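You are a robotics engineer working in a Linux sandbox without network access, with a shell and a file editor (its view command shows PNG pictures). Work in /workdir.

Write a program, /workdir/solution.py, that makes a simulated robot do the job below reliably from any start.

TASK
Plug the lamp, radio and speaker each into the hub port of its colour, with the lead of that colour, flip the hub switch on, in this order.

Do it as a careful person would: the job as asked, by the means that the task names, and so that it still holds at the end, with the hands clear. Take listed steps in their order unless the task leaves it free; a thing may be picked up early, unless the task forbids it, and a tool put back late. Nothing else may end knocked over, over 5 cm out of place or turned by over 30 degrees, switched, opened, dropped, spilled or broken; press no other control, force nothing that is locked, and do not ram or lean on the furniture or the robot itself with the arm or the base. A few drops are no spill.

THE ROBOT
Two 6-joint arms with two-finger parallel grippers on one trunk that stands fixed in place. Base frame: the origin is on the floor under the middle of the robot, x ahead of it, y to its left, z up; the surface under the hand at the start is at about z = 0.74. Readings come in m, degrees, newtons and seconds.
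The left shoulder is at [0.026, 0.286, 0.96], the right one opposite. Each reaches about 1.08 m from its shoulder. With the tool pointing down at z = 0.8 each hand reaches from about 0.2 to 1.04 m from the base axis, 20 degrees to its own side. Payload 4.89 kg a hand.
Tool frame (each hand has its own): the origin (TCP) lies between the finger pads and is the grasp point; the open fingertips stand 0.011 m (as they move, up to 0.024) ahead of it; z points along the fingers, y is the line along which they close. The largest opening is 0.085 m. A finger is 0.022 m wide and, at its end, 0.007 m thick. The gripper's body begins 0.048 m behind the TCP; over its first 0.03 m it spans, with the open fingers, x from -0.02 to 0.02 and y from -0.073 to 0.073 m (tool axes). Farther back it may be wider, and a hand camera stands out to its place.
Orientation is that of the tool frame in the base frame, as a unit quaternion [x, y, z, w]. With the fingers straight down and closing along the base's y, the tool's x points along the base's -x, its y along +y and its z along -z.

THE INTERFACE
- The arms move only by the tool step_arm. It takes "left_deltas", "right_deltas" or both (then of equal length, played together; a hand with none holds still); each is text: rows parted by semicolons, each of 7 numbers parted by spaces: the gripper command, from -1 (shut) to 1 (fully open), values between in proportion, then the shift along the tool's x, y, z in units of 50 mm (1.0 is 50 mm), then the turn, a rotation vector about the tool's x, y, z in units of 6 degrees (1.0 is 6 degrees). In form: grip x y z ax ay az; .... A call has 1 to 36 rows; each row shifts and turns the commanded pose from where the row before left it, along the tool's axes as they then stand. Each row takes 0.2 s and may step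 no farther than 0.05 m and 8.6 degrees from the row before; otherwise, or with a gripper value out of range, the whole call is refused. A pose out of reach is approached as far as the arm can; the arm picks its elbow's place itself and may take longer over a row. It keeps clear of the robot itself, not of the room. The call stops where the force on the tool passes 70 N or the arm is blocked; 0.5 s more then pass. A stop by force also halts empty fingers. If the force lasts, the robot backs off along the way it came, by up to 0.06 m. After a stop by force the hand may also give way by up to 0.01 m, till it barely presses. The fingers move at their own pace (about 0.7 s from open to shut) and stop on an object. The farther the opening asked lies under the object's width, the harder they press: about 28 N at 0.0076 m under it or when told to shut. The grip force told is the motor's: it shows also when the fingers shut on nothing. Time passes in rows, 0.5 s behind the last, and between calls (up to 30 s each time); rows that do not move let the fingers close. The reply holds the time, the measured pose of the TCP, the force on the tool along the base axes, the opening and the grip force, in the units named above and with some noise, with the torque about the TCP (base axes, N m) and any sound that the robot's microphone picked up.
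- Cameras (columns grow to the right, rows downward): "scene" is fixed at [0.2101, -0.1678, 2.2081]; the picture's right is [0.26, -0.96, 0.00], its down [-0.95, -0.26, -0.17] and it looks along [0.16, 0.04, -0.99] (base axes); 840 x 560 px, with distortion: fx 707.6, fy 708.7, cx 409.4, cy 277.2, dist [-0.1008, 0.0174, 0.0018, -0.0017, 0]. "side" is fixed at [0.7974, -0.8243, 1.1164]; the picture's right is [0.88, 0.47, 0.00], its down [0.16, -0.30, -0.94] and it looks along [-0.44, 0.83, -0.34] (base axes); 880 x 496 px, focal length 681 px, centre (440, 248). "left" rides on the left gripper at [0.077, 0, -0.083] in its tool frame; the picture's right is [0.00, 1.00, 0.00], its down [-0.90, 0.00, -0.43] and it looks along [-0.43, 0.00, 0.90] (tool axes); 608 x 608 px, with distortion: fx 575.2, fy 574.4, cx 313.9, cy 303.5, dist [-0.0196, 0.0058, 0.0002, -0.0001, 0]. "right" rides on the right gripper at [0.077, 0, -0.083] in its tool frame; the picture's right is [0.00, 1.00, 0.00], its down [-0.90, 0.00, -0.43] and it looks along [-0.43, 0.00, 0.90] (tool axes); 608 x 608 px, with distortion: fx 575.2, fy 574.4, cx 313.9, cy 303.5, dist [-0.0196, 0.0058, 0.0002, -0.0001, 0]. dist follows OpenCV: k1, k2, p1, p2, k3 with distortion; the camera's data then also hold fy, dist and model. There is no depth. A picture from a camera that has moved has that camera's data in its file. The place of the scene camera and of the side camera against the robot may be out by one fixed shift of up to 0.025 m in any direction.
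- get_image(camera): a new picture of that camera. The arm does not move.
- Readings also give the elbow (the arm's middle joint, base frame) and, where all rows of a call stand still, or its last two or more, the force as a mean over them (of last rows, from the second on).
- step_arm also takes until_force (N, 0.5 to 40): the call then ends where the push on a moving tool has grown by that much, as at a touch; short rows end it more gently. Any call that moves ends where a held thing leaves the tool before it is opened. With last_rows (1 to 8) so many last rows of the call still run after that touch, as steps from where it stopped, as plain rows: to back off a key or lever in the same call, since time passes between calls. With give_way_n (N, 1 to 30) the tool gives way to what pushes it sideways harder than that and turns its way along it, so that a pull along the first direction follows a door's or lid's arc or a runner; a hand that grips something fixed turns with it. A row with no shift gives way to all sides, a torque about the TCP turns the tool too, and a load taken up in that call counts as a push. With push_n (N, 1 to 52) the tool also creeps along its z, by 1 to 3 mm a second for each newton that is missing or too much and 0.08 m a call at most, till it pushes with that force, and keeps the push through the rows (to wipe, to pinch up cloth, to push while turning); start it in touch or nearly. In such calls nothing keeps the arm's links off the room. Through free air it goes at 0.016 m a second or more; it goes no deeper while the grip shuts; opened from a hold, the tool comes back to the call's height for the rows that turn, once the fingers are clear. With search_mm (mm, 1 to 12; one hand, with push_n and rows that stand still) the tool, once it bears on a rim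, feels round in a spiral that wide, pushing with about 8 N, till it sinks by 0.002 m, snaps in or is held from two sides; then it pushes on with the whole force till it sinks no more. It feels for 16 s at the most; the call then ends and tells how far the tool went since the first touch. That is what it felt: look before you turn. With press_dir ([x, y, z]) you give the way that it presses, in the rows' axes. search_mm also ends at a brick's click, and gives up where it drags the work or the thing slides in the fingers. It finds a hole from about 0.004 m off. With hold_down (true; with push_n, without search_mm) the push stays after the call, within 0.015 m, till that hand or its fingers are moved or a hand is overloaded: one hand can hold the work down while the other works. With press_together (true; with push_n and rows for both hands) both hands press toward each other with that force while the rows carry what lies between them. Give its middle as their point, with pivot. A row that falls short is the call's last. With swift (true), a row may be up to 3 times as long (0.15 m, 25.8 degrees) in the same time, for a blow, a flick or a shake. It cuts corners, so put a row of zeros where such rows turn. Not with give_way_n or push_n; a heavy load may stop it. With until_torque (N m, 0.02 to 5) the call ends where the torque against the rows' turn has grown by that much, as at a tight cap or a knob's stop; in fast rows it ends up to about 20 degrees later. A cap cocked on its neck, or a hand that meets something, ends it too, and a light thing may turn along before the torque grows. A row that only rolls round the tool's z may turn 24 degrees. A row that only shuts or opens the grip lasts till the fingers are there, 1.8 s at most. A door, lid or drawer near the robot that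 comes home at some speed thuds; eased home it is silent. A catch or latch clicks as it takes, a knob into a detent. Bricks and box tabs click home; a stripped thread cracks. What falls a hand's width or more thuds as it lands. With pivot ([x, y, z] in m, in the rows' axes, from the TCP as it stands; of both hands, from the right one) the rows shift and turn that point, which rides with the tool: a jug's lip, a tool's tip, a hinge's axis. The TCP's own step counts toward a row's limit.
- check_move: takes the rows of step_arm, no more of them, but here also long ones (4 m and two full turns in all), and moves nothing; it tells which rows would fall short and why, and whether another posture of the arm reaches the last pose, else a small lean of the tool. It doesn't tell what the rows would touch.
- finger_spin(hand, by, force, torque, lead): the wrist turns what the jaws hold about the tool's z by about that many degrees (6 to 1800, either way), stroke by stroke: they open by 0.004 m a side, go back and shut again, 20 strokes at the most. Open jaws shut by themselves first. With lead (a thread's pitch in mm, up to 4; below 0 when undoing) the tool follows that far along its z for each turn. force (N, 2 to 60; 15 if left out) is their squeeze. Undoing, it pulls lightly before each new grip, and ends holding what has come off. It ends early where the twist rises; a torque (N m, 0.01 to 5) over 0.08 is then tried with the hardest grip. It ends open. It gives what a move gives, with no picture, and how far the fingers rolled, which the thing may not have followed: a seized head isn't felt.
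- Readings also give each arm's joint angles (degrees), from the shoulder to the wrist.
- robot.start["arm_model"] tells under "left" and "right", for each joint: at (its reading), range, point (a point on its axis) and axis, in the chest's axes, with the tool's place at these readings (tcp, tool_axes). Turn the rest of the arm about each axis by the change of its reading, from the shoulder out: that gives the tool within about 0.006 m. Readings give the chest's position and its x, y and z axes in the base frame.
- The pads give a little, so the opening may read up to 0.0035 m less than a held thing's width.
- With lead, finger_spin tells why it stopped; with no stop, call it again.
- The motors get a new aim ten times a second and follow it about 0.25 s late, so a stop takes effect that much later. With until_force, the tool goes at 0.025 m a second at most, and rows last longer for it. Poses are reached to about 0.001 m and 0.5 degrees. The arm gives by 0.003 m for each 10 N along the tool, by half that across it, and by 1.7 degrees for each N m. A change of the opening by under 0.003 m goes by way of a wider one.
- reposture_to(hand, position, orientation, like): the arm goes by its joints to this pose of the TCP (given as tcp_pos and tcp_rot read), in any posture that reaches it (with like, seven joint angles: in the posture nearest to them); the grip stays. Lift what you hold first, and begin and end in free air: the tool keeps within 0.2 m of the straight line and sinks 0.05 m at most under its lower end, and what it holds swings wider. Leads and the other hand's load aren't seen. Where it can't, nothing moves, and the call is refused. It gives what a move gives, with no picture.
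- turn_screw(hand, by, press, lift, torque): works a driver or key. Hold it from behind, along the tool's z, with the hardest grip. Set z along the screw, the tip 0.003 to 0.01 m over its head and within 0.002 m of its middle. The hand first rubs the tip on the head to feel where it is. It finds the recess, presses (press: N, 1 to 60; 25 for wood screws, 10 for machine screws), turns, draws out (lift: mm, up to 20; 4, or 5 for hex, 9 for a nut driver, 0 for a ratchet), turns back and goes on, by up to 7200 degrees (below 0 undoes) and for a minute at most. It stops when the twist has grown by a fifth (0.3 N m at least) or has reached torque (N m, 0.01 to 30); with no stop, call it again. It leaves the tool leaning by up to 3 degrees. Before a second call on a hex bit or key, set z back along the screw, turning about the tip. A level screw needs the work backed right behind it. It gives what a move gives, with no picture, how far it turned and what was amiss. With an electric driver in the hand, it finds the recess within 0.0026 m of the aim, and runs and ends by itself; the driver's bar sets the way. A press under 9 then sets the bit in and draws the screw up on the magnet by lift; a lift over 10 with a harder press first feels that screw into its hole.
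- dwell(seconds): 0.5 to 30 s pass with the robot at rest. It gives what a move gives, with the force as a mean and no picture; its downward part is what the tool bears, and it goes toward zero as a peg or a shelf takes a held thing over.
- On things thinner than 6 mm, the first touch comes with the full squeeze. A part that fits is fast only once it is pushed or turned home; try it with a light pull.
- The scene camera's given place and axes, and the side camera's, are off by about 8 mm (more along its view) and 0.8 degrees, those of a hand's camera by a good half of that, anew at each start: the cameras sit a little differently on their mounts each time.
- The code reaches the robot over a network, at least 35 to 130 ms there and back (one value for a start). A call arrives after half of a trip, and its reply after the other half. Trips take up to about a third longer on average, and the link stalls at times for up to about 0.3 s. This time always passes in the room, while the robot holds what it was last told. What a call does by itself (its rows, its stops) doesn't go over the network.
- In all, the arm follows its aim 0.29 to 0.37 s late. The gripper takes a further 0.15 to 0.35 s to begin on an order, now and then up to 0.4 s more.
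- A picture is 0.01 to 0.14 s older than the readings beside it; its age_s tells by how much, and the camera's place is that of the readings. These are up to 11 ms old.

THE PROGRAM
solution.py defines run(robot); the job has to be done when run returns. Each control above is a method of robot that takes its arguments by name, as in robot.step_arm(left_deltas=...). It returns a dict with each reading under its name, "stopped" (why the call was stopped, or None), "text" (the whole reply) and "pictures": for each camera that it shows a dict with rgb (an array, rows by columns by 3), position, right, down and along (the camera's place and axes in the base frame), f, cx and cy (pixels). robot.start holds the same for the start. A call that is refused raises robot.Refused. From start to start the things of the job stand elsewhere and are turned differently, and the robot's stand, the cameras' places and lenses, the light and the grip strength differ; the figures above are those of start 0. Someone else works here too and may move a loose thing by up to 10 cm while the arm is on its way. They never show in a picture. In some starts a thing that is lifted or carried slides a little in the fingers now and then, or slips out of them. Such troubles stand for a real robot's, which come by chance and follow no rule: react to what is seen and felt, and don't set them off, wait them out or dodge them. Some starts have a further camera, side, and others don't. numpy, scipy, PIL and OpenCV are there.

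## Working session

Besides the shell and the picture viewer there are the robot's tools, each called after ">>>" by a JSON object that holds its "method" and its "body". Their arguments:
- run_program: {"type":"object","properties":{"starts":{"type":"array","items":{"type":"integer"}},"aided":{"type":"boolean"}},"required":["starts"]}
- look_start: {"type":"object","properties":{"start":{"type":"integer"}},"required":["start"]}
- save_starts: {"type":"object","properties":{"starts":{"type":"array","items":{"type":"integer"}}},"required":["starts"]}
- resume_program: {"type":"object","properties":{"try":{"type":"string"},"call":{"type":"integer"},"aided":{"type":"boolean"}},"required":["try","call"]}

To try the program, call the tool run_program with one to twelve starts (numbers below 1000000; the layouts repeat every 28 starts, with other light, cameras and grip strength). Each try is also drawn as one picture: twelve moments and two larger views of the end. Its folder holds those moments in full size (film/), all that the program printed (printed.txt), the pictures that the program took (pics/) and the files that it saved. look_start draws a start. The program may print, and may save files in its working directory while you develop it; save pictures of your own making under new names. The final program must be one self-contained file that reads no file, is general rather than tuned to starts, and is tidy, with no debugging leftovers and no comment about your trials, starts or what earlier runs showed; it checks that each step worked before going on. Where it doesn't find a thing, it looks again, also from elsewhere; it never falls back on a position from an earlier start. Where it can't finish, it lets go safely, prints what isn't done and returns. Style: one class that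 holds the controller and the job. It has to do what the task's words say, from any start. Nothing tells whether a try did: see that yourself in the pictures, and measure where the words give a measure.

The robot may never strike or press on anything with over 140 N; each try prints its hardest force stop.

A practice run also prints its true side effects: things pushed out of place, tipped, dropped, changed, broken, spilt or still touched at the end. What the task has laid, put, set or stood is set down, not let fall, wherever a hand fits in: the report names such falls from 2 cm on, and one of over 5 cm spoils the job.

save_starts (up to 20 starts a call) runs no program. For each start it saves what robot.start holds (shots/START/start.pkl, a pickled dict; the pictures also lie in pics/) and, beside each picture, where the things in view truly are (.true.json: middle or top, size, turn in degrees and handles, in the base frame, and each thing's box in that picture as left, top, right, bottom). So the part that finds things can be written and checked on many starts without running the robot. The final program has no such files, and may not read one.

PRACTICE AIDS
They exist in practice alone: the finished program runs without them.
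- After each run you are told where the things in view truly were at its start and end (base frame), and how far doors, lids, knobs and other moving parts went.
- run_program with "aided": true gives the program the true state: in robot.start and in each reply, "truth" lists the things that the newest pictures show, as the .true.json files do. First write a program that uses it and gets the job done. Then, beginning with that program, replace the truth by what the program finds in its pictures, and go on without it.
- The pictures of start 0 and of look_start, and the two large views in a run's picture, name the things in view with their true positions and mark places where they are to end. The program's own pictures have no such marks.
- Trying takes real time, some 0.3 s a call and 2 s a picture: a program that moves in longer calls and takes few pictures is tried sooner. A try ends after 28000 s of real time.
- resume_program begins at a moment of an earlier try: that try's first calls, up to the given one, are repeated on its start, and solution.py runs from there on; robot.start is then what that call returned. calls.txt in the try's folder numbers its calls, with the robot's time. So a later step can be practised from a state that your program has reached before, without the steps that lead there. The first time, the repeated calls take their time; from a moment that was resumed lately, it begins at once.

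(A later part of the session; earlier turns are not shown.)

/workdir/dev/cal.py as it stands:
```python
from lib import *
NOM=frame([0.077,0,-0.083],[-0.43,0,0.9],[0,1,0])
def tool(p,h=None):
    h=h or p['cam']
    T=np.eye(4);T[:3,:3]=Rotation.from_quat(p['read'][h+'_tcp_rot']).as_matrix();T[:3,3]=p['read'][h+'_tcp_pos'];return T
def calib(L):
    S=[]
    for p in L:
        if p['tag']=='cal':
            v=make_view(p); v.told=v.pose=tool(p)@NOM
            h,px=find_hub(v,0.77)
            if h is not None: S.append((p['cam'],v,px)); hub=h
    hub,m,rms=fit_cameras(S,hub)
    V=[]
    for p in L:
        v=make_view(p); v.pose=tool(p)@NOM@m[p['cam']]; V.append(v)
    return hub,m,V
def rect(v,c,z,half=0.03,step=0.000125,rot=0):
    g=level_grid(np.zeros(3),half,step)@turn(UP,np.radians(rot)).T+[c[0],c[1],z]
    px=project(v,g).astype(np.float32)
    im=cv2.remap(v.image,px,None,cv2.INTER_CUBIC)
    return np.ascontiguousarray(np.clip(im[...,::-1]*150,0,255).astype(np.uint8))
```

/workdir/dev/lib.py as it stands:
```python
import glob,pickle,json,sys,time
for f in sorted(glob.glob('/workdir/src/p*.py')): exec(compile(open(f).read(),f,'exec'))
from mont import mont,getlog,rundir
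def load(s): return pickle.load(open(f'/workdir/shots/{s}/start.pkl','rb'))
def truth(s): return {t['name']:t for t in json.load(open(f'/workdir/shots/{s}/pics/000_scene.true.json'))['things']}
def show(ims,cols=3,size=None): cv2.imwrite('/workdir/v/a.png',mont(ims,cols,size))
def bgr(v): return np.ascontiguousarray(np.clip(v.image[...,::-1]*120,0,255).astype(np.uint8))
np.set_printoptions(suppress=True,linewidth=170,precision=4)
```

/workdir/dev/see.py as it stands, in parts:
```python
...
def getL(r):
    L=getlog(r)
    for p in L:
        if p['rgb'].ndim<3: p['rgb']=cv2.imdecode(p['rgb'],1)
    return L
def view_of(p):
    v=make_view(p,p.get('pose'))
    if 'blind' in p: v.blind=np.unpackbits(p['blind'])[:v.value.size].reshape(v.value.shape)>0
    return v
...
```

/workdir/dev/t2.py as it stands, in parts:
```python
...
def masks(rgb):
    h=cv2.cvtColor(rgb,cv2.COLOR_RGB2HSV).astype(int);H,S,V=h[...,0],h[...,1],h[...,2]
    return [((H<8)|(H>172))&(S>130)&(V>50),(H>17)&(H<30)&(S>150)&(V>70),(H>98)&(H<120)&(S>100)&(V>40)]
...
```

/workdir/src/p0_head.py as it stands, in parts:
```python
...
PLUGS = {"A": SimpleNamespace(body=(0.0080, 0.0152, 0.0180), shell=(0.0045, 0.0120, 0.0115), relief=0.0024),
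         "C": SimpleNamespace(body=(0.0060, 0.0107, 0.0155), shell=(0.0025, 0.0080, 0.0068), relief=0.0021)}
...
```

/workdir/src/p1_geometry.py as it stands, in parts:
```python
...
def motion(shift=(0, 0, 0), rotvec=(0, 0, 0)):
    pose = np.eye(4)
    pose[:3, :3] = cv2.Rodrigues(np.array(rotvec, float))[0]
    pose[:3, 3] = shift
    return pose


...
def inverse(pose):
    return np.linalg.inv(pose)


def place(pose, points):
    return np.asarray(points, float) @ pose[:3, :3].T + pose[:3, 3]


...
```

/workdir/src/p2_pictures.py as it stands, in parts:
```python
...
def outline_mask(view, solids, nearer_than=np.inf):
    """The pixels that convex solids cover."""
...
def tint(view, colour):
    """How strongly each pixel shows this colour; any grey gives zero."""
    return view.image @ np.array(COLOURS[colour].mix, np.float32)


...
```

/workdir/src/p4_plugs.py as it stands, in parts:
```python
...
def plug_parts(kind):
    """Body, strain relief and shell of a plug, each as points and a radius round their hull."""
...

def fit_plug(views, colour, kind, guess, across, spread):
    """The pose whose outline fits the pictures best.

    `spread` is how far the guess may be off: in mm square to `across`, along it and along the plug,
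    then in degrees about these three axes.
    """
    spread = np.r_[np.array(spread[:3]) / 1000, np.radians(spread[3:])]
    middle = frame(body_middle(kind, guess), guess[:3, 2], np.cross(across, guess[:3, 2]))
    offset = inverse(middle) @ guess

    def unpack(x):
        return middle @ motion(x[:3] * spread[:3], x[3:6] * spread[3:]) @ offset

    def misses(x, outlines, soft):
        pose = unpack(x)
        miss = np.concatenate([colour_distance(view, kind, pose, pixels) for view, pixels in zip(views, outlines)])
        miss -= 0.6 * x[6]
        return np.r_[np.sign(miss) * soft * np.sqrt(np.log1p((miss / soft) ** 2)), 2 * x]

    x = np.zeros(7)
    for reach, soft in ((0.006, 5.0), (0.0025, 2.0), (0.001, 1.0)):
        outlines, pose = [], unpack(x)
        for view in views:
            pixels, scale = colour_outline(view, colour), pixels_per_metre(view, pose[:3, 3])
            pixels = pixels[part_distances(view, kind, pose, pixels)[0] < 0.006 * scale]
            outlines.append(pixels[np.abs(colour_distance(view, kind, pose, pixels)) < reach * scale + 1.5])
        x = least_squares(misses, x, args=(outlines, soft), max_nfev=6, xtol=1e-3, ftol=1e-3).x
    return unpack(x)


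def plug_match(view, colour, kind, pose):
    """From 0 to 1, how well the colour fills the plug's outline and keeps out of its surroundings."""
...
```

View /workdir/v/a.png

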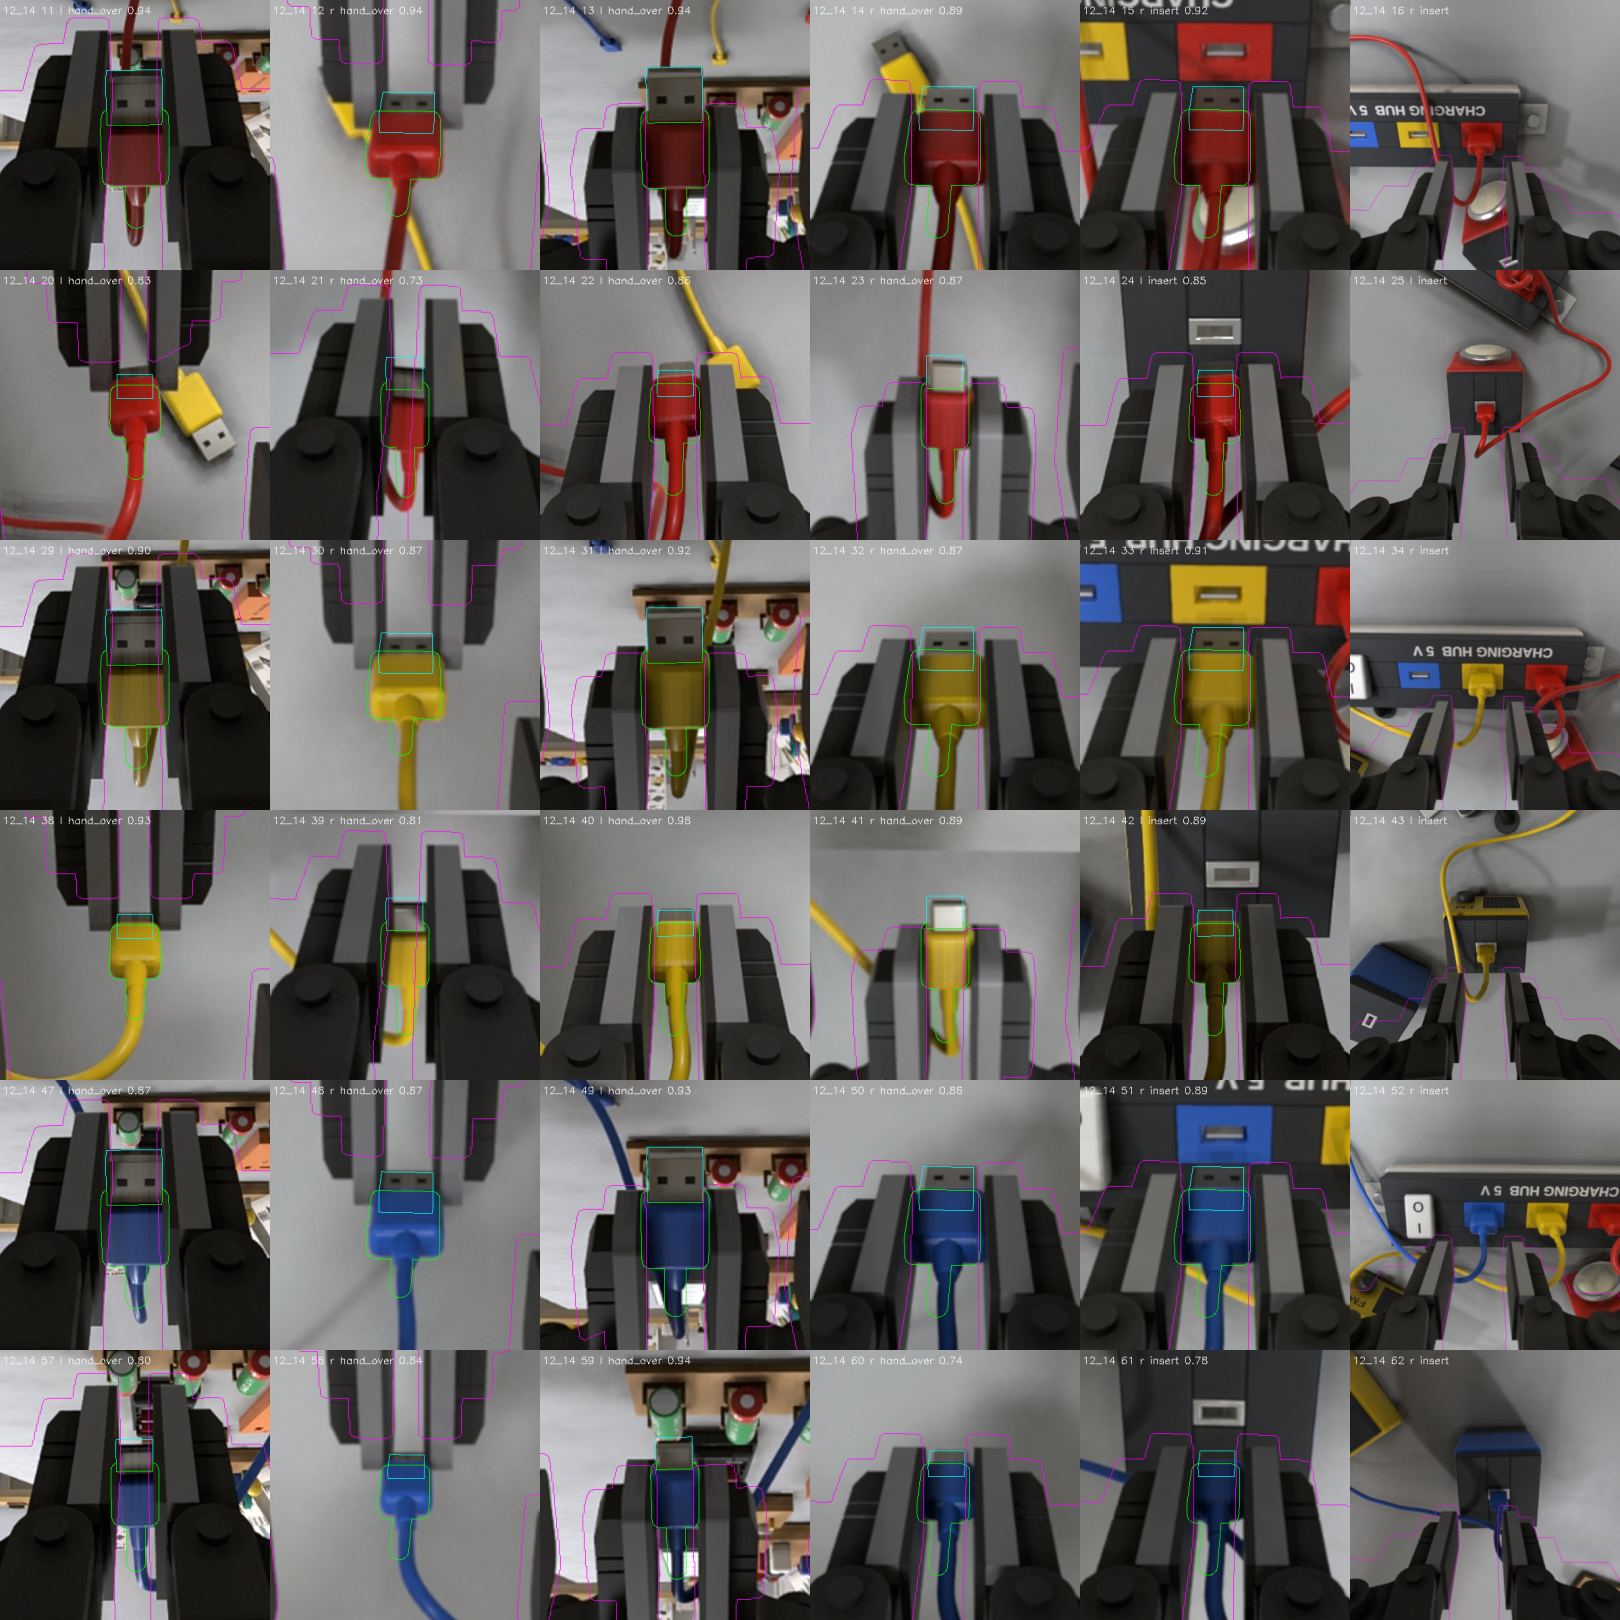

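```bash
cd /workdir && python3 - <<'E'
p='/workdir/src/p4_plugs.py'; s=open(p).read()
s=s.replace('''def fit_plug(''','''def key_on_plug(view, colour, kind, pose):
    """Mask the colour by how strong it is on this plug, which sheen or shade may have changed."""
    strength = cv2.GaussianBlur(tint(view, colour), (0, 0), 0.7)
    body = outline_mask(view, [place(pose, plug_parts(kind)[0][0])]) & ~view.blind
    if body.any():
        others = [mask for name, mask in view.masks.items() if name != colour]
        level = max(0.5 * np.percentile(strength[body], 60), 0.06)
        view.masks[colour] = (strength > level) & (view.saturation > 0.22) & ~np.any(others, axis=0)
        view.outlines.pop(colour, None)


def fit_plug(''')
open(p,'w').write(s)
E
cat > dev/t13.py <<'E'
from see import *
from cal import tool
rng=np.random.default_rng(0)
def groups(r):
    L=getL(r); i=0
    while i<len(L):
        if 'prior' in L[i]:
            n=2 if L[i]['tag']=='hand_over' else 1
            yield i,L[i:i+n]; i+=n
        else: i+=1
for r in ('12_14','12_0'):
  for i,P in groups(r):
    c,k,prior,hand=P[0]['prior']; T=tool(P[0],hand)
    t=P[-1]['truth'][f'{c} lead usb-{k.lower()} plug']
    mid=motion((0,0,PLUGS[k].shell[2]-t['size'][2]/2))
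    o=[]
    for d in ((0,0,0),(3,0,0),(-3,0,0),(0,3,0),(0,-3,0),(0,0,10),(0,0,-10)):
        V=[view_of(p) for p in P]
        g=prior@mid@motion((d[0]*1e-3,0,d[1]*1e-3),(0,np.radians(d[2]),0))@inverse(mid)
        for v in V: key_on_plug(v,c,k,g)
        m0=np.mean([plug_match(v,c,k,g) for v in V])
        f=fit_plug(V,c,k,g,T[:3,1],(2,0.6,2,1.5,5,1.5))
        m=np.mean([plug_match(v,c,k,f) for v in V])
        e=f[:3,:3].T@((f@mid)[:3,3]-t['centre'])*1e3; tilt=90+np.degrees(np.arcsin(f[2,2]))-t['tilt']
        o.append('%4.1f %4.1f %3.0f %2.0f>%2.0f'%(e[0],e[2],tilt,m0*100,min(99,m*100)))
    print('%2d'%i,c[0],k,len(P),'|'.join(o))
E
cd dev && python3 t13.py
```

```text
11 r A 2 -0.2 -0.4   2 94>96|-0.2 -0.4   3 79>97|-0.3 -0.4   2 76>94|-0.3 -0.3   2 79>96|-0.2 -0.4   2 84>94|-0.2 -0.4   3 92>96|-0.2 -0.4   2 88>94
13 r A 2 -0.1  0.5  -2 86>90|-0.1  0.5  -2 75>90|-0.2  0.6  -2 75>90|-1.5  2.5  -1 77>83|-0.1  0.5  -2 75>90|-0.2  0.6  -1 81>90|-0.1  0.5  -2 85>90
15 r A 1 -2.2  2.4  -0 80>91| 5.0  2.7  11 71>52|-3.0  3.3   0 70>92|-3.4  4.0  -0 77>92|-1.0  0.6   0 73>90|-2.9  3.1   1 76>92|-1.7  1.7   1 82>92
20 r C 2  0.0 -0.4   4 77>86| 0.0 -0.5   5 78>86|-0.0 -0.4   4 64>86| 0.0 -0.2   3 80>88|-0.0 -0.5   5 71>85|-0.3 -0.4   7 81>87| 0.1 -0.4   3 74>85
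22 r C 2 -0.5  0.4  -1 83>97|-0.4  0.4  -2 89>95|-2.4  4.8 -10 70>78|-3.1  6.4 -11 81>73|-0.5  0.4  -1 73>97|-0.6  0.4   0 87>94|-0.1  0.4  -4 79>96
24 r C 1 -1.2  2.3  -2 73>93|-0.2  1.2  -2 76>92|-1.9  3.0  -2 64>93|-2.6  4.2  -1 84>93| 0.4  0.2  -3 65>93|-1.8  2.7   0 76>91| 0.4  3.0   7 69>92
29 y A 2  0.5 -1.0   1 87>95| 0.6 -0.8   2 75>96| 0.5 -0.9   1 72>95| 0.6 -0.7   2 73>96| 0.5 -1.0   1 82>95| 0.5 -0.9   1 85>95| 0.6 -1.1  -0 84>96
31 y A 2 -1.0  0.5  -1 83>90|-1.0  0.5  -1 71>90|-1.0  0.5  -1 77>90|-1.0  0.5  -1 74>91|-1.0  0.5  -1 73>90|-1.1  0.4  -1 79>91|-1.0  0.5  -2 82>90
33 y A 1 -1.7  3.2   1 82>95| 4.8  3.4  12 70>53|-2.7  4.2  -1 71>94|-2.8  4.9   1 73>94|-0.7  1.5   1 77>94|-2.4  3.8  -0 78>94|-1.3  2.6   3 82>94
38 y C 2 -0.2 -1.1   4 85>88|-0.2 -1.1   4 74>88|-0.2 -1.0   3 69>89|-0.2 -1.0   3 77>89|-0.2 -1.1   5 75>88|-0.3 -1.1   5 87>90|-0.1 -1.0   3 81>89
40 y C 2  0.1 -0.9  -2 89>96| 0.2 -0.9  -4 84>95| 0.0 -0.9  -2 74>96| 0.1 -0.9  -3 80>95| 0.1 -0.9  -2 75>96|-0.1 -0.9  -0 89>96| 0.4 -1.0  -6 85>96
42 y C 1  0.5  0.7  -0 83>88| 2.0  0.0  12 79>95|-0.6  2.0  -2 68>91| 0.6  3.9  12 83>95| 1.7 -1.2  -2 70>91|-0.1  1.1  -1 82>89| 1.5  0.9  11 78>93
47 b A 2  0.8 -0.6   3 92>93| 0.9 -0.6   4 79>95| 0.8 -0.6   3 71>93| 0.8 -0.5   3 79>95| 0.8 -0.6   3 80>92| 0.9 -0.5   3 91>93| 0.8 -0.6   3 86>93
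49 b A 2 -0.4 -1.2  -1 86>87|-0.3 -1.2  -1 75>88|-0.4 -1.1  -1 71>88|-0.4 -1.2  -2 75>89|-0.3 -1.2  -1 70>87|-0.4 -1.1  -1 82>87|-0.4 -1.2  -2 81>88
51 b A 1 -2.1  3.0   1 83>94| 3.2  3.3  14 77>56|-3.1  4.1   3 69>94|-3.3  4.8   1 81>93|-0.8  1.3   0 73>94|-3.0  4.0   3 83>94|-1.4  2.3   1 81>93
57 b C 2  0.2 -1.4   4 84>95| 0.2 -1.5   5 81>95| 0.2 -1.4   5 67>95| 0.1 -1.4   5 78>96| 0.2 -1.5   4 80>94| 0.0 -1.4   7 85>95| 0.3 -1.5   3 79>94
59 b C 2 -0.0  0.1  -1 79>87| 0.0  0.1  -1 69>87|-0.1  0.1  -1 69>87|-0.0  0.1  -1 68>87|-0.0  0.1  -1 68>87|-0.1  0.1   0 79>87| 0.1  0.0  -2 75>87
61 b C 1 -0.2  1.7   6 77>90| 0.5  0.4   7 71>89|-1.8  1.6   3 63>92|-1.3  3.6   6 77>89| 0.3 -1.1   1 67>93|-1.5  1.1   3 78>90| 0.1  1.2   8 71>89
11 r A 2 -0.3 -0.2   2 88>96|-0.4 -0.2   3 83>97|-0.4 -0.1   2 70>96|-0.4 -0.1   2 80>96|-0.3 -0.2   2 82>96|-0.4 -0.2   3 91>96|-0.4 -0.1   2 89>96
13 r A 2 -0.7  0.4   1 87>90|-0.7  0.4   0 79>90|-0.9  0.6   2 71>91|-0.8  0.6   2 79>90|-0.7  0.4   1 74>90|-0.8  0.5   2 83>90|-0.7  0.4   0 85>90
15 r A 1 -1.5  2.4   1 80>95|-0.5  1.3  -1 89>95|-2.5  3.4   3 66>93|-2.9  4.1   1 92>93|-0.2  0.8   1 68>95|-2.3  3.2   3 81>92|-0.8  1.6  -1 80>95
20 r C 2  1.1 -0.3   2 86>97| 1.2 -0.4   2 92>97| 1.1 -0.3   2 68>97| 1.2 -0.3   1 85>97| 1.1 -0.4   2 79>96| 1.1 -0.3   2 90>97| 1.2 -0.4   1 84>97
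22 r C 2  1.5  0.3  -4 89>94| 1.6  0.3  -5 89>94| 1.3  0.3  -2 74>94|-0.3  5.3 -13 84>73| 1.4  0.3  -3 74>95| 1.2  0.3  -2 88>95| 1.7  0.2  -6 85>94
24 r C 1  0.8  2.3   5 72>87| 1.8  0.8   8 81>87|-0.6  3.6   1 60>89|-0.2  4.4   6 85>84| 1.8  0.3   3 60>86| 0.1  2.8   2 76>87| 1.5  1.9  10 69>85
```

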